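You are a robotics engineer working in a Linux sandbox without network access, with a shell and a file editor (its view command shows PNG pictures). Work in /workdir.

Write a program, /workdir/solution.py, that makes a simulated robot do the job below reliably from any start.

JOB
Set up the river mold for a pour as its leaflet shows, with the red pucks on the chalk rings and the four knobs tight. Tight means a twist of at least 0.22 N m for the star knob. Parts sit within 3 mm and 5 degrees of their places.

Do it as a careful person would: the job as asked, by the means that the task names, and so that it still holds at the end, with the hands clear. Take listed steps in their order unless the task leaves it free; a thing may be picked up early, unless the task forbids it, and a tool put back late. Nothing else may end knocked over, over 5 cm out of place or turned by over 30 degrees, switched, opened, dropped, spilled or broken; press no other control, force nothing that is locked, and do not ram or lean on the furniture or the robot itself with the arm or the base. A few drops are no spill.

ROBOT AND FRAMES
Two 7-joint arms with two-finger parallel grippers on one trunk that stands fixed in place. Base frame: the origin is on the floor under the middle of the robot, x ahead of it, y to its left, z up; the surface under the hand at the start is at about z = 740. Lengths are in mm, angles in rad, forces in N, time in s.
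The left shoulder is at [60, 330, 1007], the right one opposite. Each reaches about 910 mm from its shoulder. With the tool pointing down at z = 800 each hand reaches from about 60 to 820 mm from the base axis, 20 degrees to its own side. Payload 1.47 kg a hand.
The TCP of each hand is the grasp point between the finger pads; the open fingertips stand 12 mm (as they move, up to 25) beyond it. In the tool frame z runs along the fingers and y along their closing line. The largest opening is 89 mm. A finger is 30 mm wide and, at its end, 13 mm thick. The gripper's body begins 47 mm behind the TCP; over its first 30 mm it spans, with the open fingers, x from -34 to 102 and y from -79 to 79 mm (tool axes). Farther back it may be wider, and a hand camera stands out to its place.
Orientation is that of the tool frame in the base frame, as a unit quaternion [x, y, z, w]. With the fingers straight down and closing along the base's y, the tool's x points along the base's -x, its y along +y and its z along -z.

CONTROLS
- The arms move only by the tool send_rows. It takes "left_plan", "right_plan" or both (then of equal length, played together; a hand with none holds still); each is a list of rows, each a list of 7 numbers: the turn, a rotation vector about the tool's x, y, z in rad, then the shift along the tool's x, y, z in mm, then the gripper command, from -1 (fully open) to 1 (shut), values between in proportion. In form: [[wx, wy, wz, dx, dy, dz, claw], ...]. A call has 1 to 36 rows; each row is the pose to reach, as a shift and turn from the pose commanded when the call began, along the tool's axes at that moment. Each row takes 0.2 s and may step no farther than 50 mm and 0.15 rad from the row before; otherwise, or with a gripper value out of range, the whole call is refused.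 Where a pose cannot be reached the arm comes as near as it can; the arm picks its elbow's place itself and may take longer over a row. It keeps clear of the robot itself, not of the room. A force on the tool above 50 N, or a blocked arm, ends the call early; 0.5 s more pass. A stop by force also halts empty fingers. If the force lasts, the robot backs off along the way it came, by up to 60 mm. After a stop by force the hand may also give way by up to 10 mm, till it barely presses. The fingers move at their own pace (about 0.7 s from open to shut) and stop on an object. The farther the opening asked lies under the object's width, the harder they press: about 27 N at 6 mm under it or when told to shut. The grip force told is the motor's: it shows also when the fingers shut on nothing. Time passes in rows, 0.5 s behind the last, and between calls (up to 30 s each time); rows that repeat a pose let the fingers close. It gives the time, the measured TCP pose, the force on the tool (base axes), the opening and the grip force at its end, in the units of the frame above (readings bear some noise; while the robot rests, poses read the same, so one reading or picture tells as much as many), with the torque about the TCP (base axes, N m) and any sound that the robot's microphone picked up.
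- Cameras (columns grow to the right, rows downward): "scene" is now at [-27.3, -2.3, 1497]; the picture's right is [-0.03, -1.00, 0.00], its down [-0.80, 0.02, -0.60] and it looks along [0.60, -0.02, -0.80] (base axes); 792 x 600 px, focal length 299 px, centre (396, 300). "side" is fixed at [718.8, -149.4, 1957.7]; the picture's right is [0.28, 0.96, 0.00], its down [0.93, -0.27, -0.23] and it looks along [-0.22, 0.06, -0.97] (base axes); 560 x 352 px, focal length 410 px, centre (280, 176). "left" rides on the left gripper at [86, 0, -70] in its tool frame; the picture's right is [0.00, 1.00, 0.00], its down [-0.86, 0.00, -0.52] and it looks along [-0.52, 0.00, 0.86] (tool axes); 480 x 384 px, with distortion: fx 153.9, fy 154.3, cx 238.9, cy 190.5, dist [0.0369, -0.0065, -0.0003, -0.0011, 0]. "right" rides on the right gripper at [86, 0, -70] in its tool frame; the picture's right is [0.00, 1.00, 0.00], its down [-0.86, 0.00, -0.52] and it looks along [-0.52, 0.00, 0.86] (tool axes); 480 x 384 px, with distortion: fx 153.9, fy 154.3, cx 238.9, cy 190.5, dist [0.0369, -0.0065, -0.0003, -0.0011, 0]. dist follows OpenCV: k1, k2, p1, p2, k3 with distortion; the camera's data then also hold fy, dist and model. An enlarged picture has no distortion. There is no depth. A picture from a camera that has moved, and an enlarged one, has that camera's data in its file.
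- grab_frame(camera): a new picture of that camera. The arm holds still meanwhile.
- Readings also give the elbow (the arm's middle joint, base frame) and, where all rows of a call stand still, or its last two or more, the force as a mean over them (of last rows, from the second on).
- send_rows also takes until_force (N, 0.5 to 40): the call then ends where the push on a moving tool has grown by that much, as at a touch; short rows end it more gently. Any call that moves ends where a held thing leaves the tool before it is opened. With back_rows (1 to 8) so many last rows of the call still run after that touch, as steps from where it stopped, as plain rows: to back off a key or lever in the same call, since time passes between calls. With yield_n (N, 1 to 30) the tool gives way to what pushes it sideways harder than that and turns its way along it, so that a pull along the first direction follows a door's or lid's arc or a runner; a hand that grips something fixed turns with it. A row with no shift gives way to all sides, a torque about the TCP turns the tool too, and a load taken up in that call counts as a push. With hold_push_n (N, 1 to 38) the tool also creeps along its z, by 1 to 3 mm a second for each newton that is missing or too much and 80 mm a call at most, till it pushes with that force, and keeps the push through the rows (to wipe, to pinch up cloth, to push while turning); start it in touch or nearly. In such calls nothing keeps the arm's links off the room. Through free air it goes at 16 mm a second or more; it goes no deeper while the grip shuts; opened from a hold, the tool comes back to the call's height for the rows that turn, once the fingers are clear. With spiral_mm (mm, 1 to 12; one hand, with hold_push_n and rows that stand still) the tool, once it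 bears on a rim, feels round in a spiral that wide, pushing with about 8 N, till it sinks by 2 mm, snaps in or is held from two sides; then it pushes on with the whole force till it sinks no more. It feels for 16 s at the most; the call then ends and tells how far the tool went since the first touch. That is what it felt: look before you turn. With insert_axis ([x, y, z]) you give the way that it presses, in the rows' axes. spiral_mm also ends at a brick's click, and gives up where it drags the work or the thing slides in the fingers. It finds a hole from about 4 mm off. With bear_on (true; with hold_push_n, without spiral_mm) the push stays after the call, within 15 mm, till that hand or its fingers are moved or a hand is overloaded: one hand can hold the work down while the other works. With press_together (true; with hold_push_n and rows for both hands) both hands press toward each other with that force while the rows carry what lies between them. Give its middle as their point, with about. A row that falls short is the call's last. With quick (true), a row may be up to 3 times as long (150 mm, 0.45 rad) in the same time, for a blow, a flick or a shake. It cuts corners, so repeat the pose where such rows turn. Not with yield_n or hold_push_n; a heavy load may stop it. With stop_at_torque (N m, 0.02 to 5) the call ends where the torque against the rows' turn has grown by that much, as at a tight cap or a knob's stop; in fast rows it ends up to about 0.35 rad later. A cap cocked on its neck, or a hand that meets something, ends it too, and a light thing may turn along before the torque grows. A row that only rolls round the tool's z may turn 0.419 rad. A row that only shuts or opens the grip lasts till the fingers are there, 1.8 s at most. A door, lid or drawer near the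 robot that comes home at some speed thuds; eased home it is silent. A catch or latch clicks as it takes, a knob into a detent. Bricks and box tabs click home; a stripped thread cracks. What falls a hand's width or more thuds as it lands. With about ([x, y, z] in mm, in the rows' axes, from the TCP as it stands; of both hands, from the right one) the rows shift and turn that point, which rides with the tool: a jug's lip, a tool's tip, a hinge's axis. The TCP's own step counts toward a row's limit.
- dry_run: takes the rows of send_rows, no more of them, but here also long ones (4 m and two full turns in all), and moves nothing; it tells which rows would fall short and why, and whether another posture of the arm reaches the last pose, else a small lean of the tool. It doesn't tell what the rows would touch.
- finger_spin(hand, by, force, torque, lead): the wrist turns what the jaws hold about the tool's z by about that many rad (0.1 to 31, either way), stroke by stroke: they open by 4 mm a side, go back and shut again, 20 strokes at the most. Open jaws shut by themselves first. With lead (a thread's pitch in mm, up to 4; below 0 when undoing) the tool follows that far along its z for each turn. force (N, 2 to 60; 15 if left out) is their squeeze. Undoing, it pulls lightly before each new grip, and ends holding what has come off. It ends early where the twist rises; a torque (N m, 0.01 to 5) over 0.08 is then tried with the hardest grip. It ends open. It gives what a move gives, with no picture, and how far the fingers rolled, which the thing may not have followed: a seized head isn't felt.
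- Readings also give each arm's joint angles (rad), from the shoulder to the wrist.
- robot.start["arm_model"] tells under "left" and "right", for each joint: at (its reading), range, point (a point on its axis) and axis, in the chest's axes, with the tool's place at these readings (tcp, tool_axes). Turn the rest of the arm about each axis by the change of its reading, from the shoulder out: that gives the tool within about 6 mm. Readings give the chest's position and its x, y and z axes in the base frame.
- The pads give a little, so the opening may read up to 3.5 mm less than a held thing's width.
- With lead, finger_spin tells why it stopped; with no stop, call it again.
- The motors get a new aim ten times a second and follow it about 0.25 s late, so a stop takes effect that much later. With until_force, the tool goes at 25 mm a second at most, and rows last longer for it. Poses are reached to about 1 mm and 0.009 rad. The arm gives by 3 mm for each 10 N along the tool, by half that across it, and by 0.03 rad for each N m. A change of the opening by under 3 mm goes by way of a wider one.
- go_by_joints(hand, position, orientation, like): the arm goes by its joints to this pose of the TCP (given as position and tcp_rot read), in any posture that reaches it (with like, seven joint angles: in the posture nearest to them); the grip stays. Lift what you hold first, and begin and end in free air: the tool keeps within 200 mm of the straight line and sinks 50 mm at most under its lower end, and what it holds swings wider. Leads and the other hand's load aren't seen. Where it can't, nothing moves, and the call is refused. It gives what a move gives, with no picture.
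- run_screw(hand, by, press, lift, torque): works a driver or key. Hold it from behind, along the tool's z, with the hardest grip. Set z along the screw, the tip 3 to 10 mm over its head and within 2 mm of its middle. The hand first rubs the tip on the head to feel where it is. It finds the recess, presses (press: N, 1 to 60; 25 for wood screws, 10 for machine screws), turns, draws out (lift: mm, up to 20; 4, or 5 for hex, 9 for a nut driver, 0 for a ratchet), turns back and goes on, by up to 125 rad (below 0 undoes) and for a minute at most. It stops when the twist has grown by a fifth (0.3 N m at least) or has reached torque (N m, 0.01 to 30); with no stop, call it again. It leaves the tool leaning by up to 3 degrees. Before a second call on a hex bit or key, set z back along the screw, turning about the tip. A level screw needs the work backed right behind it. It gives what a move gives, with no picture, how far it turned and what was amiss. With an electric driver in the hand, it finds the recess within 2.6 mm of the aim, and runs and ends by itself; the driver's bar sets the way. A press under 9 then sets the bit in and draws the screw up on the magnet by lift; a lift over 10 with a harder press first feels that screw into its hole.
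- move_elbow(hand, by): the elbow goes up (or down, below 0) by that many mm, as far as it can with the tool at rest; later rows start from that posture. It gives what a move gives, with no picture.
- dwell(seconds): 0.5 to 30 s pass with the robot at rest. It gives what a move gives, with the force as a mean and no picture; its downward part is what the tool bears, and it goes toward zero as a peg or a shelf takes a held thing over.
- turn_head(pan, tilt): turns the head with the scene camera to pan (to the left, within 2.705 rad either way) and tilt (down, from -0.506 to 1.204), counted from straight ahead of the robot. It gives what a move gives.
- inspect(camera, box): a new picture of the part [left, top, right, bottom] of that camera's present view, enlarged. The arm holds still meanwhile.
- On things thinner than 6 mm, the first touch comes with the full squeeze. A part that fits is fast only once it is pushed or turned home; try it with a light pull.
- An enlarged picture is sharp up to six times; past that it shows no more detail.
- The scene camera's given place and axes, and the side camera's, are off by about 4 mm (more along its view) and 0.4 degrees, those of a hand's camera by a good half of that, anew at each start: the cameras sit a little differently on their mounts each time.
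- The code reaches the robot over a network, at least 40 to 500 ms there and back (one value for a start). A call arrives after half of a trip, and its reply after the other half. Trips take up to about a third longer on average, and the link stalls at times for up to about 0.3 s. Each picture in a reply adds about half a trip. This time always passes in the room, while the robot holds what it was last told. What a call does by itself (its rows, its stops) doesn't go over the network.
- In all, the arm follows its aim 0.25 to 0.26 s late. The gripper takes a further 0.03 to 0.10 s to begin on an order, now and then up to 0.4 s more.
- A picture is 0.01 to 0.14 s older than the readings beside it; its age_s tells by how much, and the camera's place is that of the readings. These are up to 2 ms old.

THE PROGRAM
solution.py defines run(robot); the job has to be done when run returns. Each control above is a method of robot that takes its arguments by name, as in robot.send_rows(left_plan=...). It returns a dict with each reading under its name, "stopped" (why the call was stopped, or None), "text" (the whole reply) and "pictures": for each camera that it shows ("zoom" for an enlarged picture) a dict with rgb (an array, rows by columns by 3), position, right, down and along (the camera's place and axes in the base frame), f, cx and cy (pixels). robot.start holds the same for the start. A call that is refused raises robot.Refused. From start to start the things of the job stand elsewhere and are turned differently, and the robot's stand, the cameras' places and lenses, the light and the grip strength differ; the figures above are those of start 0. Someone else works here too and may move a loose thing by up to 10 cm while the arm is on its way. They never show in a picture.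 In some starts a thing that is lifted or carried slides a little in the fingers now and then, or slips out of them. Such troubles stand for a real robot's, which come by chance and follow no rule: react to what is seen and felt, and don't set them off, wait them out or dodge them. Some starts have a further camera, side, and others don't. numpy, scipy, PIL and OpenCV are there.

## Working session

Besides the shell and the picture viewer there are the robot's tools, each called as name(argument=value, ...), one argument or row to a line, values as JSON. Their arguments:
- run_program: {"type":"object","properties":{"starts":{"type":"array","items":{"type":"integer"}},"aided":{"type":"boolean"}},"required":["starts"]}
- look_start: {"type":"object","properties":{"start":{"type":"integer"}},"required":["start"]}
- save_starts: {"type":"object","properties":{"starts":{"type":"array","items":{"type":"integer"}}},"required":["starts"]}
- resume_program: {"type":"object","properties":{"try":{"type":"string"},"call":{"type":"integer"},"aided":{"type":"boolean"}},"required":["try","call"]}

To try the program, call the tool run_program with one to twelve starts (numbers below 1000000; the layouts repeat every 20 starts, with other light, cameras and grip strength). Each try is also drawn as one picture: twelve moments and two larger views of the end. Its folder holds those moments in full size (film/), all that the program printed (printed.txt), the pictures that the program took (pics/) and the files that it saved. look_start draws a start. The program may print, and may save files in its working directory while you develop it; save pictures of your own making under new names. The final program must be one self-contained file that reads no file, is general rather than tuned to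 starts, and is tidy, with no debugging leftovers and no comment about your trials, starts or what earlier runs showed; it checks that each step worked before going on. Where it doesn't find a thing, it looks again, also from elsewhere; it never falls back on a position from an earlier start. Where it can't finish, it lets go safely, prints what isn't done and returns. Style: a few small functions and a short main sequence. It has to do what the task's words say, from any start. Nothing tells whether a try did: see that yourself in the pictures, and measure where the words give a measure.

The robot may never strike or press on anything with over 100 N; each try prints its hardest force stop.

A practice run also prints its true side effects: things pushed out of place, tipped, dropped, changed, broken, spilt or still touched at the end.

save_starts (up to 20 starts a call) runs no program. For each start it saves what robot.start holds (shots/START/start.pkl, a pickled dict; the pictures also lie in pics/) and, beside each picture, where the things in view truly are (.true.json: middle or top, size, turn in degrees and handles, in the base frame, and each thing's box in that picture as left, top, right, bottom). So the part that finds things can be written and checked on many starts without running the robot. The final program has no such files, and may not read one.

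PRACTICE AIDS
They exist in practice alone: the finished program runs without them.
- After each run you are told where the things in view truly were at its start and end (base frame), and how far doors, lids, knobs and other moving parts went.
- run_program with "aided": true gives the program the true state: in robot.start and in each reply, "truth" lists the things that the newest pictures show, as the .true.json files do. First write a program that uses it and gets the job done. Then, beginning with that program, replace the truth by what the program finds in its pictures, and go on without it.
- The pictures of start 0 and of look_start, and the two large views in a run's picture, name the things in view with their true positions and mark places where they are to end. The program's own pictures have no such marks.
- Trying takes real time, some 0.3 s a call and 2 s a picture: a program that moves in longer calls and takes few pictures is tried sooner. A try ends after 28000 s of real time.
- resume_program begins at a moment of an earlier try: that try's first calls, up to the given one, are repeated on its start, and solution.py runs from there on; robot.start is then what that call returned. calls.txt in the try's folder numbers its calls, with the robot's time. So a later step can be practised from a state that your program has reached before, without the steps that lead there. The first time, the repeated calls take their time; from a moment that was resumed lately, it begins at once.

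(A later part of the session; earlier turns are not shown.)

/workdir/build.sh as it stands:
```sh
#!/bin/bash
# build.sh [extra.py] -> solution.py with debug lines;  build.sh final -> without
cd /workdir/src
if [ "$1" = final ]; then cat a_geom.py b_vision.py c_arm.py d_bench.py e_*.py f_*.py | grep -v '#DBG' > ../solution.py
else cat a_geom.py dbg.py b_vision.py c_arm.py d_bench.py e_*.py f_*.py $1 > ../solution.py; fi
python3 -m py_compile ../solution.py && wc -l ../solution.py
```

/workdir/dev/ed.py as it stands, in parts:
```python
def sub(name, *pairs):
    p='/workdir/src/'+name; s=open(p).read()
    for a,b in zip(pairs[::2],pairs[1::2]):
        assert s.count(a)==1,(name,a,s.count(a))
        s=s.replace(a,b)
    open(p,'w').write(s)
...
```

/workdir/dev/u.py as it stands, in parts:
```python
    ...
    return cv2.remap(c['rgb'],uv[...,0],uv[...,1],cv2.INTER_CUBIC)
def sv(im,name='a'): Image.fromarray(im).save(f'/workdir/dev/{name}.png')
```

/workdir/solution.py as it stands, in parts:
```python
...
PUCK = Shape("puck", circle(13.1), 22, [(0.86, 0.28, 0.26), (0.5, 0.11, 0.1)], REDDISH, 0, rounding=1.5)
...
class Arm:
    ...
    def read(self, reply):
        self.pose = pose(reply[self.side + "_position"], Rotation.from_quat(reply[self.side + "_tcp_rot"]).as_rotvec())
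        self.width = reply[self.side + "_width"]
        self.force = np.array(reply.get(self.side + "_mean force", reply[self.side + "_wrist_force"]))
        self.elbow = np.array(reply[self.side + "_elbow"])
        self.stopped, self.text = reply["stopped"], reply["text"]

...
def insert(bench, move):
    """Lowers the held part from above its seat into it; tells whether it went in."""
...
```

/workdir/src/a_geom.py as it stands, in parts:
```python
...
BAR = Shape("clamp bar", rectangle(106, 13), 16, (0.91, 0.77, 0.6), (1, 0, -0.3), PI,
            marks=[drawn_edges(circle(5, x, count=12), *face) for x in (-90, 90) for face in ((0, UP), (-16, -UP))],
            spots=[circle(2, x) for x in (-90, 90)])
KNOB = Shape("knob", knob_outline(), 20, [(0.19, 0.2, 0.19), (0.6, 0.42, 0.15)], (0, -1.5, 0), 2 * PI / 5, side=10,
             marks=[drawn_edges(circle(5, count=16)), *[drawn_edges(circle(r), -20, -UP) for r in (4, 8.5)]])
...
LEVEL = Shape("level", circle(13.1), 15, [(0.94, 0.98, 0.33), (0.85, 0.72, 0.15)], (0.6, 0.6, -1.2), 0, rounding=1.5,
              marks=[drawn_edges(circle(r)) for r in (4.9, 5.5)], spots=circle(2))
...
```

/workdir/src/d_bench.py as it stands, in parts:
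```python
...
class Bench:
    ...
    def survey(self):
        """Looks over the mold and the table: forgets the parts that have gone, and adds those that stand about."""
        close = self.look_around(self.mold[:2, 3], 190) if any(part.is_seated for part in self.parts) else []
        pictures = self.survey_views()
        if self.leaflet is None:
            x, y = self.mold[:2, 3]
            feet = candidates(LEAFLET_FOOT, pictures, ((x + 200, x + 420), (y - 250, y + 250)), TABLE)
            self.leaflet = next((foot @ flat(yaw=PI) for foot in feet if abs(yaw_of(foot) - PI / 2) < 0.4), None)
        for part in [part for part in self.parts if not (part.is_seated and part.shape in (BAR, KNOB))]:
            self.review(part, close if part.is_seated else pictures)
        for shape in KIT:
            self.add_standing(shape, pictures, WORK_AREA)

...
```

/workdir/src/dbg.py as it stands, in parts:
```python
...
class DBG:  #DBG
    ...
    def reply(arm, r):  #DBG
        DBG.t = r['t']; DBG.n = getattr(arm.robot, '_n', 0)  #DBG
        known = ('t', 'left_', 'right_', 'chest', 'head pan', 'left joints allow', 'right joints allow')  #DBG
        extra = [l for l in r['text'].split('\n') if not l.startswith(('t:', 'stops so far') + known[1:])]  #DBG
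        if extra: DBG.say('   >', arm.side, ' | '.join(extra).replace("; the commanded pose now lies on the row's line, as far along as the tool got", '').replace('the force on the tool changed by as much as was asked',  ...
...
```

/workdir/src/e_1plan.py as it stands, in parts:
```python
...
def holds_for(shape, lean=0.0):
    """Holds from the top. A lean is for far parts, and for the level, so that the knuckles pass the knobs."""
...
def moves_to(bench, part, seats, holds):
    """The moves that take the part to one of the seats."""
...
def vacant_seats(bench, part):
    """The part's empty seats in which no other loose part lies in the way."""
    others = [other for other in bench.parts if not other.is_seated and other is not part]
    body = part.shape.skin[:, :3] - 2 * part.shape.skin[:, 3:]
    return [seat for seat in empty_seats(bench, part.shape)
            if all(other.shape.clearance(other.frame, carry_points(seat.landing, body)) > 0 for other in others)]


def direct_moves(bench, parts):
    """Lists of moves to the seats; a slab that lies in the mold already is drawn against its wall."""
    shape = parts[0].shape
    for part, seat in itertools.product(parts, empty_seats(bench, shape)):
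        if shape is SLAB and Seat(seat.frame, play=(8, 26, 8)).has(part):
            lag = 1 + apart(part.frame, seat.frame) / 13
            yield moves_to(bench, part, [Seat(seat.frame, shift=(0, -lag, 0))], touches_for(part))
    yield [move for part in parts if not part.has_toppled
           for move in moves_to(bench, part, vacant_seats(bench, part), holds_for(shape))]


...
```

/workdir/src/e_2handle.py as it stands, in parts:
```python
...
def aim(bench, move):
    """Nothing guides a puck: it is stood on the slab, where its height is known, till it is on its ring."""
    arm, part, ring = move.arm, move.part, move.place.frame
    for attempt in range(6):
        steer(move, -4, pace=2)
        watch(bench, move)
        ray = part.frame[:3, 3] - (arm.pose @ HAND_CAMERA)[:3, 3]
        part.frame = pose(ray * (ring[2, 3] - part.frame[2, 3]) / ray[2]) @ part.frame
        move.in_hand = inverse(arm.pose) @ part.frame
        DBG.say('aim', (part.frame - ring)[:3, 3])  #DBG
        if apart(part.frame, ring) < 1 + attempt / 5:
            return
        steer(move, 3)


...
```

```bash
cd /workdir; for d in runs/027* runs/025_start4[0-5]; do echo $d; awk '/MOVE /{p=($0 ~ /MOVE puck/)} p && /MOVE|aim|check/' $d/log.txt | sed 's/  */ /g; s/moved \[[^]]*\] [0-9]* //; s/^\[[0-9]*s #[0-9]*\] //' | cut -c1-120; grep -h 'review puck seated' $d/log.txt | sed 's/  */ /g' | cut -c1-100 | tail -4; done | cut -c1-110 | head -230
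```

```text
runs/027_start52
MOVE puck left [497.57 288.85 762. ] 0.0 -> [609.98 -4.61 803. ] 4.5
aim [ 1.37 -0.56 0. ]
aim [ 0.63 -0.27 0. ]
check 0.70 0.70 off [-0.8 0.5 -0.3 2.1 -2.6 0.5] at [609.16 -4.06 802.72]
MOVE puck left [689.32 129.32 762. ] 0.0 -> [ 520.89 -154.65 803. ] 4.5
aim [-0.75 -0.76 0. ]
aim [ 0.02 -1.65 0. ]
aim [ 1.15 -0.3 0. ]
check 0.74 0.74 off [ 1.3 0.3 0.1 -0.8 -1.4 -0.5] at [ 522.24 -154.32 803.09]
MOVE puck left [ 522.24 -154.32 803. ] 0.0 -> [520.78 -4.65 803. ] 5.1
aim [-0.49 -0.11 0. ]
check 0.74 0.74 off [ 0.6 1.5 -0.2 -0.8 -0.4 -0.3] at [521.34 -3.18 802.78]
MOVE puck left [756.14 367.55 762. ] 0.0 -> [ 520.89 -154.65 803. ] 5.2
aim [-1.43 -1.1 0. ]
aim [ 1.51 -1.7 0. ]
aim [2.82 1.34 0. ]
aim [-1.06 -1.13 0. ]
check 0.74 0.74 off [-1.2 0.4 0. 2. -3.2 2.8] at [ 519.68 -154.25 803.01]
MOVE puck left [521.34 -3.18 803. ] 0.0 -> [520.78 -4.65 803. ] 5.4
aim [-0.5 0.5 0. ]
check 0.72 0.72 off [ 0.4 1.6 -0. -3.4 0.8 -4.3] at [521.17 -3.01 802.99]
MOVE puck right [521.17 -3.01 803. ] 0.0 -> [520.78 -4.65 803. ] 5.7
aim [0.1 1.7 0. ]
aim [ 2.41 -0.1 0. ]
aim [-1.55 -0.07 0. ]
aim [ 1.46 -0.23 0. ]
check 0.78 0.78 off [ 0.7 -0.7 0. -0.1 -0.5 -1.8] at [521.53 -5.33 803. ]
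MOVE puck left [759.31 79.08 762. ] 0.0 -> [495.44 145.18 762. ] 4.6
check 0.74 0.82 off [ 0.6 -0.9 0.4 -5.6 -0.2 1.6] at [495.82 144.18 762.37]
MOVE puck right [495.82 144.18 762. ] 0.0 -> [ 610.38 -154.61 803. ] 5.0
MOVE puck left [530.94 172.61 753.1 ] 1.57 -> [495.44 145.18 768. ] 3.2
check 0.59 0.59 off [-0.3 0.5 -5.7 1.8 -5.8 3.4] at [495.59 145.74 762.26]
MOVE puck right [495.59 145.74 762. ] 0.0 -> [ 610.38 -154.61 803. ] 4.6
aim [ 0.83 -0.6 0. ]
aim [-0.9 0.02 0. ]
check 0.79 0.79 off [-1.1 -0.3 -0.5 4.9 -1.5 3.1] at [ 609.32 -154.93 802.52]
[996s #678] review puck seated 0.59 0.56 [-0.1 -0.1 0. 0. 0. -0. ]
[996s #678] review puck seated 0.82 0.73 [-0.3 -0.1 0. 0. 0. -0. ]
[996s #678] review puck seated 0.85 0.78 [-0.3 -0.1 0. 0. 0. -0. ]
[996s #678] review puck seated 0.84 0.84 [-0.4 0.1 0. 0. 0. -0. ]
runs/027_start53
MOVE puck right [359.43 254.55 762. ] 0.0 -> [508.56 -53.36 803. ] 4.5
aim [-0.85 -0.06 0. ]
check 0.72 0.72 off [-0.2 -0. -0.5 0.8 6. 0.1] at [508.36 -53.39 802.53]
MOVE puck left [651.23 260.01 762. ] 0.0 -> [ 420.82 -204.44 803. ] 4.5
MOVE puck left [424.37 302.78 762. ] 0.0 -> [420.18 -54.44 803. ] 4.5
aim [-0.01 -0.02 0. ]
check 0.77 0.77 off [ 1.2 0.1 -0.3 2. -0.4 -0.2] at [421.37 -54.38 802.72]
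MOVE puck left [364.79 372.17 762. ] 0.0 -> [ 420.82 -204.44 803. ] 4.5
aim [ 0.57 -1.46 0. ]
aim [ 1.82 -0.24 0. ]
aim [-1.98 0.81 0. ]
aim [-0.71 -0.33 0. ]
check 0.76 0.76 off [-1. -0.4 0.1 6. 2. -0.8] at [ 419.83 -204.86 803.07]
MOVE puck left [650.74 360.29 762. ] 0.0 -> [ 509.44 -203.36 803. ] 5.1
aim [-0.81 -0.1 0. ]
check 0.79 0.79 off [-0.4 -0.7 0.1 -1.3 -1.9 -2.2] at [ 509.08 -204.08 803.13]
[896s #666] review puck seated 0.65 0.54 [-0.4 -0. 0. 0. 0. -0. ]
[896s #666] review puck seated 0.69 0.55 [-0.7 0.1 0. 0. 0. 0. ]
[896s #666] review puck seated 0.74 0.71 [0. 0.2 0. 0. 0. 0. ]
[896s #666] review puck seated 0.75 0.75 [-0.2 0.1 -0. 0. 0. 0. ]
runs/027_start54
MOVE puck left [448.73 177.51 762. ] 0.0 -> [ 469.84 -204.52 803. ] 4.4
aim [ 2.19 -0.43 0. ]
aim [-1.44 0.78 0. ]
aim [ 1.17 -0.46 0. ]
check 0.65 0.65 off [ 1.5 0.3 0.3 -0.1 -0.3 1.4] at [ 471.32 -204.24 803.32]
MOVE puck left [650.46 253.67 762. ] 0.0 -> [558.13 -53.93 803. ] 4.5
aim [ 1.36 -0.26 0. ]
aim [-0.47 0.84 0. ]
check 0.60 0.60 off [-1. 0.4 -0.6 -0.8 -0.4 0.6] at [557.11 -53.49 802.44]
MOVE puck right [511.98 184.08 762. ] 0.0 -> [ 558.51 -203.93 803. ] 4.6
aim [ 2.07 -0.03 0. ]
aim [0.73 0.33 0. ]
check 0.73 0.73 off [-1.4 0.2 -0.7 -2.9 0.3 -2. ] at [ 557.1 -203.75 802.32]
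MOVE puck right [ 471.32 -204.24 803. ] 0.0 -> [ 469.84 -204.52 803. ] 4.8
aim [ 0.08 -0.04 0. ]
check 0.60 0.64 off [-0.3 0.8 -0.3 -4.5 -2.9 -3.5] at [ 469.5 -203.76 802.65]
MOVE puck right [380.26 10.91 762. ] 0.0 -> [469.32 -54.52 803. ] 5.2
aim [0.66 0.47 0. ]
check 0.75 0.75 off [ 1.3 0.6 -0.2 -2.6 0.9 3.5] at [470.65 -53.9 802.83]
MOVE puck right [ 557.1 -203.75 803. ] 0.0 -> [ 558.51 -203.93 803. ] 4.9
aim [0.97 0.85 0. ]
aim [ 0.28 -0.16 0. ]
check 0.73 0.73 off [-2. 0.1 -0.6 4.8 -1.2 -3.6] at [ 556.54 -203.83 802.44]
MOVE puck right [ 556.54 -203.83 803. ] 0.0 -> [ 558.51 -203.93 803. ] 4.8
aim [-1.01 0.87 0. ]
aim [0. 0.37 0. ]
check 0.73 0.73 off [-1.5 0.6 -0.5 -0.1 -3. 1.8] at [ 557.05 -203.3 802.47]
[666s #547] review puck seated 0.79 0.68 [-0.3 -0.7 0. 0. 0. 0. ]
[666s #547] review puck seated 0.66 0.54 [-0.4 -0. 0. 0. 0. -0. ]
[666s #547] review puck seated 0.79 0.61 [-0.1 -0.2 0. 0. 0. 0. ]
[666s #547] review puck seated 0.78 0.78 [-0.4 -0.1 0. 0. 0. 0. ]
runs/027_start55
MOVE puck left [484.78 311.69 762. ] 0.0 -> [ 519.12 -104.35 803. ] 4.5
aim [ 0.09 -0.54 0. ]
check 0.85 0.85 off [-0.3 -0.7 -0.1 1. 1.8 1.8] at [ 518.82 -105.01 802.88]
MOVE puck right [621.6 10.14 762. ] 0.0 -> [ 518.87 -254.35 803. ] 4.8
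aim [1.28 0.76 0. ]
aim [-1.02 0.08 0. ]
check 0.79 0.79 off [-1.6 0.2 -0.1 9.2 6.7 2. ] at [ 517.29 -254.12 802.87]
MOVE puck left [437.08 287.66 762. ] 0.0 -> [ 608.67 -104.79 803. ] 5.1
aim [ 0.43 -0.88 0. ]
check 0.82 0.82 off [ 0.6 -1.3 0.2 -7. 0.9 -4.1] at [ 609.23 -106.07 803.16]
MOVE puck right [ 609.23 -106.07 803. ] 0.0 -> [ 608.2 -254.78 803. ] 6.4
aim [-0.51 -1.07 0. ]
aim [ 0.48 -0.46 0. ]
check 0.66 0.66 off [ 0.4 -0.9 -0.8 1.3 -5.9 -1.4] at [ 608.64 -255.65 802.21]
MOVE puck right [ 517.29 -254.12 803. ] 0.0 -> [ 518.87 -254.35 803. ] 7.4
aim [-0.12 0.54 0. ]
check 0.73 0.73 off [-0.6 1.3 -0.3 -4.3 -2.6 0.4] at [ 518.23 -253.08 802.72]
MOVE puck left [861.36 32.51 762. ] 0.0 -> [634.31 45.07 762. ] 9.4
check 0.73 0.73 off [ 0.3 1.5 0.2 2.1 -5.5 6.8] at [635.54 46. 762.19]
MOVE puck right [635.54 46. 762. ] 0.0 -> [ 608.67 -104.79 803. ] 4.5
aim [ 0.14 -0.41 0. ]
check 0.80 0.80 off [ 0.1 -1.4 -0. 0.4 6.6 -2. ] at [ 608.78 -106.15 802.95]
[733s #553] review puck seated 0.76 0.67 [-0.2 0. 0. 0. 0. -0. ]
[733s #553] review puck seated 0.6 0.5 [-0.3 -0.2 0. 0. 0. -0. ]
[733s #553] review puck seated 0.73 0.73 [-0.7 0.3 0. 0. 0. 0. ]
[733s #553] review puck seated 0.76 0.6 [-0.4 -0. 0. 0. 0. 0. ]
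runs/025_start40
MOVE puck right [393.94 268.71 762. ] 0.0 -> [ 558.37 -154.43 803. ] 4.4
aim [ 1.75 -0.6 0. ]
aim [-0.64 0.05 0. ]
check 0.74 0.74 off [-1.4 0.6 0.3 2.5 1.6 -3.1] at [ 556.93 -153.84 803.27]
MOVE puck left [723.01 370.17 762. ] 0.0 -> [559.05 -4.43 803. ] 4.5
aim [ 1.76 -0.57 0. ]
aim [-1.25 1.52 0. ]
aim [-0.23 -0.23 0. ]
check 0.75 0.75 off [-0.8 -0.1 -0.1 0.9 -5.3 0.9] at [558.27 -4.5 802.91]
MOVE puck right [367.82 172.39 762. ] 0.0 -> [469.87 -3.38 803. ] 4.5
aim [-0.68 -0.73 0. ]
check 0.73 0.73 off [-0. -0.4 -0.4 0.3 1.2 7.4] at [469.83 -3.74 802.65]
MOVE puck left [592.79 349.54 762. ] 0.0 -> [ 469.78 -153.38 803. ] 4.5
aim [1.93 0.2 0. ]
aim [-1.53 -0.2 0. ]
aim [-1.4 -1.39 0. ]
aim [1.19 0.27 0. ]
check 0.69 0.69 off [ 0.6 0.9 -0.3 -1.6 0.8 1. ] at [ 470.35 -152.44 802.73]
[604s #469] review puck seated 0.94 0.94 [ 0.5 0.1 0. 0. 0. -0. ]
[604s #469] review puck seated 0.87 0.87 [-0.5 0.3 -0. 0. 0. -0. ]
[604s #469] review puck seated 0.69 0.69 [-0.2 -0.2 -0. 0. 0. 0. ]
[604s #469] review puck seated 0.91 0.91 [ 0.8 -0.3 -0. 0. 0. -0. ]
runs/025_start41
MOVE puck left [409.31 519.93 762. ] 0.0 -> [470.34 -53.58 803. ] 4.5
aim [-0.11 1.6 0. ]
aim [-0.6 -0.61 0. ]
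check 0.63 0.63 off [ 0.9 0.1 0.1 -3.6 -0.5 2. ] at [471.23 -53.52 803.09]
MOVE puck left [395.63 450.47 762. ] 0.0 -> [470.09 96.42 803. ] 4.5
aim [0.48 0.91 0. ]
aim [-0.51 -1.51 0. ]
aim [0.33 0.81 0. ]
check 0.81 0.81 off [-0.8 0.6 0.3 2.9 -1. -1.3] at [469.28 97.02 803.32]
MOVE puck left [554.12 507.04 762. ] 0.0 -> [558.7 95.43 803. ] 4.5
aim [-1.51 -1.47 0. ]
aim [2.25 0.41 0. ]
aim [0.6 0.72 0. ]
check 0.83 0.83 off [ 0.5 0.6 -0.2 2.7 -2.9 -5.2] at [559.18 96.01 802.78]
MOVE puck left [603.89 400.42 762. ] 0.0 -> [559.06 -54.57 803. ] 4.5
aim [ 1. -1.18 0. ]
aim [0.31 1.26 0. ]
aim [-1.31 0.39 0. ]
check 0.79 0.79 off [-1.1 0.2 -0.5 -5.6 1.4 -0.1] at [557.98 -54.33 802.54]
[540s #438] review puck seated 0.93 0.93 [-0.1 -0.3 -0. 0. 0. -0. ]
[540s #438] review puck seated 0.86 0.86 [ 0.2 0. -0. 0. 0. 0.1]
[540s #438] review puck seated 0.88 0.88 [-0.8 -0.5 0. 0. 0. 0. ]
[540s #438] review puck seated 0.81 0.81 [ 0.7 -0.4 -0. 0. 0. 0. ]
runs/025_start42
MOVE puck left [457.83 427.75 762. ] 0.0 -> [419.82 45.91 803. ] 4.5
aim [1.33 0.29 0. ]
aim [ 1.59 -1.07 0. ]
aim [-0.27 0.67 0. ]
check 0.76 0.76 off [-1.1 0.2 -0.1 -0.3 -3.5 2.1] at [418.69 46.1 802.87]
MOVE puck left [377.26 427.67 762. ] 0.0 -> [509.34 45.51 803. ] 4.5
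aim [ 2.71 -0.4 0. ]
aim [0.92 0.87 0. ]
aim [ 0.72 -0.19 0. ]
check 0.72 0.72 off [-0.4 -0.5 -0.5 -0.7 -5. -0.7] at [508.9 45.02 802.5 ]
MOVE puck left [514.32 467.42 762. ] 0.0 -> [ 509.56 -104.49 803. ] 4.5
aim [-0.02 -1.14 0. ]
aim [ 0.12 -0.32 0. ]
check 0.80 0.80 off [-0.7 -0.1 -0.6 0.5 -0.4 -2.3] at [ 508.86 -104.56 802.36]
MOVE puck left [488.82 152.54 762. ] 0.0 -> [ 419.61 -104.09 803. ] 7.5
aim [ 1.83 -0.76 0. ]
aim [-0.3 -0.5 0. ]
check 0.73 0.73 off [-0.9 -0.1 0. 3.1 3.3 3. ] at [ 418.69 -104.15 803. ]
[692s #451] review puck seated 0.95 0.95 [-0.1 0.2 -0. 0. 0. -0. ]
[692s #451] review puck seated 0.91 0.91 [-0.2 -0. 0. 0. 0. 0. ]
[692s #451] review puck seated 0.95 0.95 [-0. 0. -0. 0. 0. 0.]
[692s #451] review puck seated 0.92 0.92 [-0.3 0.1 -0. 0. 0. -0. ]
runs/025_start43
MOVE puck left [440.3 304.64 762. ] 0.0 -> [419.94 -4.66 803. ] 4.4
MOVE puck left [594.28 92.69 762. ] 0.0 -> [ 419.81 -154.66 803. ] 4.4
aim [ 2.31 -1.26 0. ]
aim [-1.26 -1.43 0. ]
aim [-0.18 2.25 0. ]
aim [0.26 0.07 0. ]
check 0.75 0.75 off [-0.4 -0.3 0.1 4. -0.4 -6.5] at [ 419.37 -154.96 803.14]
MOVE puck left [375.13 398.57 762. ] 0.0 -> [ 508.75 -154.49 803. ] 4.5
aim [ 0.52 -0.69 0. ]
check 0.78 0.78 off [ 0.3 -1.3 -0. 1.7 -1.8 -0. ] at [ 509.01 -155.75 802.98]
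MOVE puck left [400.5 173.48 762. ] 0.0 -> [419.94 -4.66 803. ] 4.5
aim [1.9 0.81 0. ]
aim [-1.9 -0.18 0. ]
aim [ 1.03 -1.58 0. ]
aim [ 1.15 -0.24 0. ]
check 0.84 0.84 off [ 0.5 -0.8 -0. -0.9 -1.1 0.7] at [420.46 -5.46 802.97]
MOVE puck left [511.11 260.56 762. ] 0.0 -> [508.07 -4.49 803. ] 4.5
aim [ 1.28 -0.98 0. ]
aim [-1.06 0.61 0. ]
aim [ 0.57 -0.11 0. ]
check 0.83 0.83 off [ 0.5 -0.2 -0.1 -7.2 -6.6 1.1] at [508.59 -4.64 802.87]
[632s #507] review puck seated 0.84 0.84 [-0.1 -0.1 -0. 0. 0. -0. ]
[632s #507] review puck seated 0.86 0.86 [-0.2 0.1 0. 0. 0. -0. ]
[632s #507] review puck seated 0.84 0.84 [-0.8 0.7 0. 0. 0. -0. ]
[632s #507] review puck seated 0.93 0.93 [-1.1 -0.1 0. 0. 0. -0. ]
runs/025_start44
MOVE puck left [513.04 399.85 762. ] 0.0 -> [ 558.9 -105.16 803. ] 4.4
aim [-0.09 -0.32 0. ]
check 0.77 0.77 off [-0.7 -0.3 -1. -0.2 5.7 -0.1] at [ 558.25 -105.42 802.01]
MOVE puck left [387.77 336.46 762. ] 0.0 -> [558.8 44.84 803. ] 4.5
aim [ 1.25 -0.76 0. ]
aim [-0.19 -0.51 0. ]
check 0.74 0.74 off [-0.7 -0.7 -0.2 5.8 0.3 -3.1] at [558.11 44.17 802.84]
MOVE puck left [564.88 368.33 762. ] 0.0 -> [ 470.12 -104.72 803. ] 4.5
aim [3.2 1.41 0. ]
aim [-2.02 0.01 0. ]
aim [-0.15 -2.23 0. ]
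aim [0.04 2.19 0. ]
```

```bash
cd /workdir; grep -h 'review level' runs/027*/log.txt | sed 's/  */ /g' | cut -c1-110; cat src/a_geom.py | sed -n 95,235p
```

```text
[468s #297] review level loose 0.77 0.77 [ 0. -0. 0. 0. 0. 0.]
[816s #575] review level loose 0.78 0.78 [ 0. -0. 0. 0. 0. 0.]
[996s #678] review level loose 0.77 0.77 [ 0. -0. -0. 0. 0. 0.]
[1963s #964] review level seated 0.59 0.38 [ 0.8 0. -0. 0. 0. -0. ]
[187s #125] review level loose 0.78 0.78 [ 0. 0.1 0. 0. 0. -0. ]
[226s #149] review level loose 0.78 0.78 [ 0.1 0.1 0. 0. 0. -0. ]
[400s #300] review level loose 0.79 0.79 [0.1 0.1 0. 0. 0. 0. ]
[605s #413] review level loose 0.8 0.8 [ 0. 0.1 -0. 0. 0. 0. ]
[696s #480] review level loose 0.79 0.79 [ 0. 0. -0. 0. 0. 0.]
[768s #536] review level loose 0.79 0.79 [ 0.1 0.1 -0. 0. 0. 0. ]
[896s #666] review level loose 0.79 0.79 [ 0. 0.1 -0. 0. 0. -0. ]
[1169s #780] review level loose 0.79 0.79 [ 0. 0.1 -0. 0. 0. 0. ]
[1830s #958] review level seated 0.58 0.36 [ 1.2 -0.9 0. 0. 0. -0. ]
[440s #313] review level loose 0.79 0.79 [ 0. 0. 0. 0. 0. -0.]
[666s #547] review level loose 0.8 0.8 [ 0. 0. 0. 0. 0. -0.]
[1535s #786] review level seated 0.52 0.33 [ 1.1 -0.9 0. 0. 0. -0. ]
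[429s #304] review level loose 0.78 0.78 [ 0. -0. 0. 0. 0. -0.]
[733s #553] review level loose 0.78 0.78 [ 0. -0. 0. 0. 0. -0.]
[1657s #823] review level seated 0.61 0.46 [-0.9 0.1 0. 0. 0. 0. ]
def circle(radius, x=0.0, y=0.0, count=24):
    angles = np.arange(count) * 2 * PI / count
    return np.c_[x + radius * np.cos(angles), y + radius * np.sin(angles)]


def along_outline(outline, spacing):
    """Points along a closed outline and its direction at each."""
    points, directions = [], []
    for start, end in zip(outline, np.roll(outline, -1, axis=0)):
        length = norm(end - start)
        count = max(1, round(length / spacing), 3 * (length > 10))
        points += [start + (end - start) * (i + 0.5) / count for i in range(count)]
        directions += [(end - start) / length] * count
    return np.array(points), np.array(directions)


def prism_edges(outline, depth, rounding):
    """Points on a prism's edges, each as: place, direction, the normals of its two faces, and whether it
    is rounded, so that it shows only against what lies behind it."""
    edges, size = [], np.abs(outline).max()
    for point, way in zip(*along_outline(outline, np.interp(size, (20, 160), (2, 6)))):
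        outward = np.array([way[1], -way[0], 0])
        for z, face in ((0, UP), (-depth, -UP)):
            edges.append((*(*point, z) - 0.3 * rounding * (outward + face), *way, 0, *face, *outward, rounding > 0))
    ways = np.roll(outline, -1, axis=0) - outline
    for corner, before, after in zip(outline, np.roll(ways, 1, axis=0), ways):
        is_round, turn = size < 30, np.linalg.det([before, after]) / norm(before) / norm(after)
        if turn > 0.2 and (is_round or min(norm(before), norm(after)) > 10):
            faces = [np.array([way[1], -way[0], 0]) / norm(way) for way in (before, after)]
            edges += [(*corner, -z, *UP, *faces[0], *faces[1], is_round) for z in np.arange(3, depth - 2, 4)]
    return edges


def drawn_edges(outline, z=0.0, face=UP):
    spacing = np.interp(np.ptp(outline, axis=0).max(), (40, 320), (2, 6))
    return [(*point, z, *way, 0, *face, *face, False) for point, way in zip(*along_outline(outline, spacing))]


def prism_skin(outline, depth):
    """Evenly spread points on a prism's faces, each with its normal."""
    pitch = np.interp(np.abs(outline).max(), (20, 160), (2, 5))
    grid = itertools.product(*[np.arange(side.min() + pitch / 2, side.max(), pitch) for side in outline.T])
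    skin = [(x, y, z, *face) for x, y in grid if cv2.pointPolygonTest(np.float32(outline), (x, y), False) > 0
            for z, face in ((0, UP), (-depth, -UP))]
    return skin + [(*point, -z, way[1], -way[0], 0) for point, way in zip(*along_outline(outline, pitch))
                   for z in np.arange(pitch / 2, depth, pitch)]


class Shape:
    """A prism, with its colours (the top's first) and the points of its edges that a camera may see."""

    def __init__(self, name, outline, height, colours, stands_out, period, marks=(), spots=(), side=None, rounding=0.0):
        self.name, self.outline, self.height, self.period = name, np.array(outline, float), height, period
        self.colours, self.stands_out = np.reshape(colours, (-1, 3)), np.array(stands_out, np.float32)
        self.half, self.side = np.abs(self.outline).max(axis=0), side or height
        self.is_long, self.reach = self.half[0] > 30, math.hypot(*self.half, height)
        self.levers = np.maximum((height / 2, self.half[0], self.half[0]), self.half[1])
        self.middle = pose((0, 0, -height / 2))
        self.spots = np.array(spots, float).reshape(-1, 2)
        rim, ways = along_outline(self.outline, 1.0)
        self.rim, self.outward = cKDTree(rim), ways[:, ::-1] * (1, -1)
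        self.edges = np.array(sum(marks, prism_edges(self.outline, self.side, rounding)), float)
        self.skin = np.array(prism_skin(self.outline, self.side))
        self.points, self.ways = self.edges[:, :3], self.edges[:, 3:6]

    def shown_from(self, eye, chosen=slice(None)):
        """Which edge points show to a camera at that place in the shape's frame."""
        edges = self.edges[chosen]
        rays = eye[..., None, :] - edges[:, :3]
        a, b = [np.einsum("...ij,ij->...i", rays, face) / norm(rays) for face in (edges[:, 6:9], edges[:, 9:12])]
        return (np.maximum(a, b) > 0.03) & ~((edges[:, 12] > 0) & (np.minimum(a, b) > 0.1))

    def corners(self, frame, margin=0.0):
        x, y = self.half + margin
        return carry_points(frame, list(itertools.product((-x, x), (-y, y), (margin, -self.height - margin))))

    def flipped(self, frame):
        """The pose with top and bottom exchanged."""
        return frame @ pose((0, 0, -self.side), (0, PI, 0))

    def solid(self, frame):
        return box(frame, (*-self.half, -self.height), (*self.half, 0))

    def clearance(self, frame, points):
        """How far the points keep from the shape."""
        local = carry_points(inverse(frame @ self.middle), points)
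        local = local[(np.abs(local) < np.r_[self.half, self.height / 2] + ROOMY).all(axis=1)]
        beside, nearest = self.rim.query(local[:, :2])
        beside *= np.sign(((local[:, :2] - self.rim.data[nearest]) * self.outward[nearest]).sum(axis=1))
        return np.maximum(beside, np.abs(local[:, 2]) - self.height / 2).min(initial=ROOMY)


def long_wall_outline():
    notched = [(155, 6), (142.6, 6), (142.6, 2), (129.4, 2), (129.4, 6)]
    return [(-155, -6), (155, -6)] + notched + [(-x, y) for x, y in reversed(notched)]


def slab_outline():
    widths = {-129: 44.2, -100: 42.2, -75: 38.3, -44: 33.4, -20: 36.8, 0: 43.4, 22: 46.7,
              52: 46.0, 80: 46.6, 100: 43.2, 129: 35.0}
    x = np.linspace(129, -129, 44)
    live_edge = np.c_[x, PchipInterpolator(list(widths), list(widths.values()))(x) - 23.4]
    return [(-129, -23.4), (129, -23.4), *live_edge]


def knob_outline():
    angles = np.arange(40) * 2 * PI / 40
    return (14.9 + 2.5 * np.sin(5 * angles))[:, None] * np.c_[np.cos(angles), np.sin(angles)]


def groove_outline():
    quarter = [(72.6, 155.6), (59.4, 155.6), (59.4, 142.6)]
    half = quarter + [(-x, y) for x, y in reversed(quarter)]
    return np.array(half + [(-x, -y) for x, y in half])


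BRIGHT, REDDISH = (0.33, 0.33, 0.33), (1.5, -1.5, 0)
PLATE = Shape("base plate", rectangle(112, 168), 19, (1, 1, 1), BRIGHT, 2 * PI, side=18,
              marks=map(drawn_edges, [groove_outline(), rectangle(59.4, 129.4), circle(13.6, -93)]))
LONG_WALL = Shape("long wall", long_wall_outline(), 44, (1.1, 1.1, 1.1), BRIGHT, 2 * PI,
                  spots=[(x, 4) for x in (-139, -136, -133, 133, 136, 139)])
SHORT_WALL = Shape("short wall", rectangle(63.5, 6), 44, (1.1, 1.1, 1.1), BRIGHT, PI)
SLAB = Shape("slab", slab_outline(), 22, (0.51, 0.38, 0.3), REDDISH, 2 * PI,
             marks=[drawn_edges(circle(r, x, -8.3)) for x in (-75, 75) for r in (13.9, 15.3)],
             spots=[circle(14.6, x, -8.3) for x in (-75, 75)])
PUCK = Shape("puck", circle(13.1), 22, [(0.86, 0.28, 0.26), (0.5, 0.11, 0.1)], REDDISH, 0, rounding=1.5)
BAR = Shape("clamp bar", rectangle(106, 13), 16, (0.91, 0.77, 0.6), (1, 0, -0.3), PI,
            marks=[drawn_edges(circle(5, x, count=12), *face) for x in (-90, 90) for face in ((0, UP), (-16, -UP))],
            spots=[circle(2, x) for x in (-90, 90)])
KNOB = Shape("knob", knob_outline(), 20, [(0.19, 0.2, 0.19), (0.6, 0.42, 0.15)], (0, -1.5, 0), 2 * PI / 5, side=10,
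             marks=[drawn_edges(circle(5, count=16)), *[drawn_edges(circle(r), -20, -UP) for r in (4, 8.5)]])
KNOB.skin = np.vstack([KNOB.skin, np.array(prism_skin(circle(8.5), 10)) - (0, 0, 10, 0, 0, 0)])
LEVEL = Shape("level", circle(13.1), 15, [(0.94, 0.98, 0.33), (0.85, 0.72, 0.15)], (0.6, 0.6, -1.2), 0, rounding=1.5,
              marks=[drawn_edges(circle(r)) for r in (4.9, 5.5)], spots=circle(2))
STUD = Shape("stud", circle(4, count=12), 72.5, (0.8, 0.8, 0.8), BRIGHT, 0)
NUT = Shape("nut", circle(7.5, count=12), 44, (0.8, 0.8, 0.8), BRIGHT, 0)
LEAFLET_FOOT = Shape("leaflet", rectangle(210, 12), 1, (1, 1, 1), BRIGHT, PI)
WALLS = (LONG_WALL, SHORT_WALL)
TWO_FACED = (*WALLS, PUCK, BAR)
KIT = {LONG_WALL: 2, SHORT_WALL: 2, SLAB: 2, PUCK: 4, BAR: 2, KNOB: 4, LEVEL: 1}
```

```bash
cd /workdir; cat > /tmp/e1.py <<'EOF'
import sys; sys.path.insert(0,'/workdir/dev')
from ed import *
sub('src/e_1plan.py',
'''    """Lists of moves to the seats; a slab that lies in the mold already is drawn against its wall."""''',
'''    """Lists of moves to the seats. A part that is nearly in one is set right first; a slab by drawing it along."""''',
'''    yield [move for part in parts if not part.has_toppled
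           for move in moves_to(bench, part, vacant_seats(bench, part), holds_for(shape))]
''',
'''    moves = [move for part in parts if not part.has_toppled
             for move in moves_to(bench, part, vacant_seats(bench, part), holds_for(shape))]
    yield [move for move in moves if move.starts_in_seat]
    yield moves
''')
sub('src/d_bench.py', 'part.shape in (BAR, KNOB))]', 'part.shape in (BAR, KNOB, LEVEL))]')
EOF
cat dev/ed.py; python3 /tmp/e1.py; ./build.sh final
python3 - <<'EOF'
import ast,re,collections
src=open('/workdir/solution.py').read()
t=ast.parse(src)
stores=collections.Counter(); loads=collections.Counter()
for n in ast.walk(t):
    if isinstance(n,ast.Attribute): (stores if isinstance(n.ctx,ast.Store) else loads)[n.attr]+=1
    if isinstance(n,ast.Name): (stores if isinstance(n.ctx,ast.Store) else loads)[n.id]+=1
    if isinstance(n,(ast.FunctionDef,ast.ClassDef)): stores[n.name]+=1
    if isinstance(n,ast.arg): stores[n.arg]+=1
    if isinstance(n,ast.alias): stores[n.asname or n.name]+=1
print('unused',[k for k in stores if not loads[k]])
for f in ast.walk(t):
    if isinstance(f,ast.FunctionDef):
        st={n.id for n in ast.walk(f) if isinstance(n,ast.Name) and isinstance(n.ctx,ast.Store)}|{a.arg for a in f.args.args}
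        ld={n.id for n in ast.walk(f) if isinstance(n,ast.Name) and isinstance(n.ctx,ast.Load)}
        u=st-ld-{'_','self'}
        if u: print(f.name,u)
print(max(map(len,src.splitlines())))
EOF
grep -n '\.force\|\.text' solution.py src/dbg.py; sed -n 1,95p src/a_geom.py
```

```text
def sub(name, *pairs):
    p='/workdir/src/'+name; s=open(p).read()
    for a,b in zip(pairs[::2],pairs[1::2]):
        assert s.count(a)==1,(name,a,s.count(a))
        s=s.replace(a,b)
    open(p,'w').write(s)
def block(name, start, end, new):
    p='/workdir/src/'+name; s=open(p).read()
    i=s.index(start); j=s.index(end,i+1) if end else len(s)
    open(p,'w').write(s[:i]+new+s[j:])
1675 ../solution.py
unused ['run', '__init__', '_', 'force', 'text']
tighten {'attempt', 'bench'}
120
solution.py:639:        self.force = np.array(reply.get(self.side + "_mean force", reply[self.side + "_wrist_force"]))
solution.py:641:        self.stopped, self.text = reply["stopped"], reply["text"]
"""Sets up the river mold: walls, slabs, pucks, clamp bars, knobs and level, in the leaflet's order.

Lengths are in mm and angles in rad. A pose is a 4 x 4 matrix. A part's frame lies in the middle of
its top face with x along the part; the mold's frame lies in the middle of the base plate's top face,
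with y along the plate and the level's pocket toward -x.
"""
import collections
import contextlib
import functools
import itertools
import math
import random

import cv2
import numpy as np
from scipy.interpolate import PchipInterpolator
from scipy.optimize import least_squares
from scipy.spatial import cKDTree
from scipy.spatial.transform import Rotation

PI = math.pi
TABLE = 740.0
ROOMY = 25.0
UP = np.array([0.0, 0.0, 1.0])


# ---------------------------------------------------------------- poses

def pose(position=(0, 0, 0), turn=(0, 0, 0)):
    matrix = np.eye(4)
    matrix[:3, :3] = Rotation.from_rotvec(turn).as_matrix()
    matrix[:3, 3] = position
    return matrix


def flat(x=0.0, y=0.0, z=0.0, yaw=0.0):
    return pose((x, y, z), (0, 0, yaw))


def nudged(frame, step):
    """The frame shifted by step[:3] and turned by step[3:], in its own axes."""
    return frame @ pose(step[:3], step[3:])


def offset(frame, other):
    """The step that leads from one frame to the other."""
    between = inverse(frame) @ other
    return np.r_[between[:3, 3], Rotation.from_matrix(between[:3, :3]).as_rotvec()]


def inverse(frame):
    return np.linalg.inv(frame)


def carry_points(frame, points):
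    return np.asarray(points) @ frame[:3, :3].T + frame[:3, 3]


def raised(frame, by):
    return flat(z=by) @ frame


def yaw_of(frame):
    return math.atan2(frame[1, 0], frame[0, 0])


def tilt_of(frame):
    return math.acos(np.clip(frame[2, 2], -1, 1))


def wrap(angle, period=2 * PI):
    return (angle + period / 2) % period - period / 2


def norm(vectors):
    return np.linalg.norm(vectors, axis=-1)


def apart(frame, other):
    return norm(frame[:2, 3] - other[:2, 3])


def box(frame, low, high):
    """A solid: the pose of its middle and its half sizes."""
    low, high = np.array(low, float), np.array(high, float)
    return frame @ pose((low + high) / 2), np.abs(high - low) / 2


# ---------------------------------------------------------------- the kit

def rectangle(half_x, half_y):
    return np.array([(-half_x, -half_y), (half_x, -half_y), (half_x, half_y), (-half_x, half_y)], float)


def circle(radius, x=0.0, y=0.0, count=24):Traceback (most recent call last):
  File "/tmp/e1.py", line 3, in <module>
    sub('src/e_1plan.py',
    ~~~^^^^^^^^^^^^^^^^^^
    '''    """Lists of moves to the seats; a slab that lies in the mold already is drawn against its wall."""''',
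    ^^^^^^^^^^^^^^^^^^^^^^^^^^^^^^^^^^^^^^^^^^^^^^^^^^^^^^^^^^^^^^^^^^^^^^^^^^^^^^^^^^^^^^^^^^^^^^^^^^^^^^^^^^^^^
    ...<7 lines>...
        yield moves
        ^^^^^^^^^^^
    ''')
    ^^^^
  File "/workdir/dev/ed.py", line 2, in sub
    p='/workdir/src/'+name; s=open(p).read()
                              ~~~~^^^
FileNotFoundError: [Errno 2] No such file or directory: '/workdir/src/src/e_1plan.py'
```

```bash
cd /workdir; cat > /tmp/e1.py <<'EOF'
import sys; sys.path.insert(0,'/workdir/dev')
from ed import *
sub('e_1plan.py',
'''    """Lists of moves to the seats; a slab that lies in the mold already is drawn against its wall."""''',
'''    """Lists of moves to the seats. A slab that lies in the mold already is drawn against its wall, and a puck
    that stands beside a ring is set on that ring."""''',
'''    yield [move for part in parts if not part.has_toppled
           for move in moves_to(bench, part, vacant_seats(bench, part), holds_for(shape))]
''',
'''    moves = [move for part in parts if not part.has_toppled
             for move in moves_to(bench, part, vacant_seats(bench, part), holds_for(shape))]
    yield [move for move in moves if shape is PUCK and move.starts_in_seat]
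    yield moves
''')
sub('d_bench.py', 'part.shape in (BAR, KNOB))]', 'part.shape in (BAR, KNOB, LEVEL))]')
sub('c_arm.py', '''        self.force = np.array(reply.get(self.side + "_mean force", reply[self.side + "_wrist_force"]))
''', '''        self.force = np.array(reply.get(self.side + "_mean force", reply[self.side + "_wrist_force"]))  #DBG
        self.text = reply["text"]  #DBG
''', '''        self.stopped, self.text = reply["stopped"], reply["text"]
''', '''        self.stopped = reply["stopped"]
''')
sub('e_2handle.py', '''    for attempt in range(6):
        arm.read(arm.robot.finger_spin''', '''    for _ in range(6):
        arm.read(arm.robot.finger_spin''')
EOF
python3 /tmp/e1.py; ./build.sh final; grep -n "tighten\|FINISH" solution.py; grep -h 'spin' runs/027_start52/log.txt | head -12 | cut -c1-220
```

```text
1677 ../solution.py
1542:def tighten(bench, move):
1574:FINISH = {PUCK: aim, KNOB: tighten}
1589:    if move.seat.entry and move.part.shape in FINISH:
1590:        FINISH[move.part.shape](bench, move)
[1187s #781] spin [ 655.  -154.4  855.5] None
[1247s #782] spin [ 655.2 -154.7  854.3] None
[1281s #783] spin [ 655.1 -154.9  854.3] the twist at the wrist rose to the torque asked for
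[1387s #815] spin [473.7  -5.  855.9] None
[1449s #816] spin [473.7  -5.4 853.1] None
[1473s #817] spin [473.4  -5.9 852.8] the twist at the wrist rose to the torque asked for
[1573s #847] spin [ 475.  -155.4  856.1] None
[1633s #848] spin [ 476.3 -154.4  853.3] None
[1657s #849] spin [ 474.4 -154.7  852.6] the twist at the wrist rose to the torque asked for
[1807s #916] spin [655.5  -4.6 851.8] None
[1868s #917] spin [654.3  -4.6 850.5] None
[1893s #918] spin [655.8  -6.3 850.8] the twist at the wrist rose to the torque asked for
```

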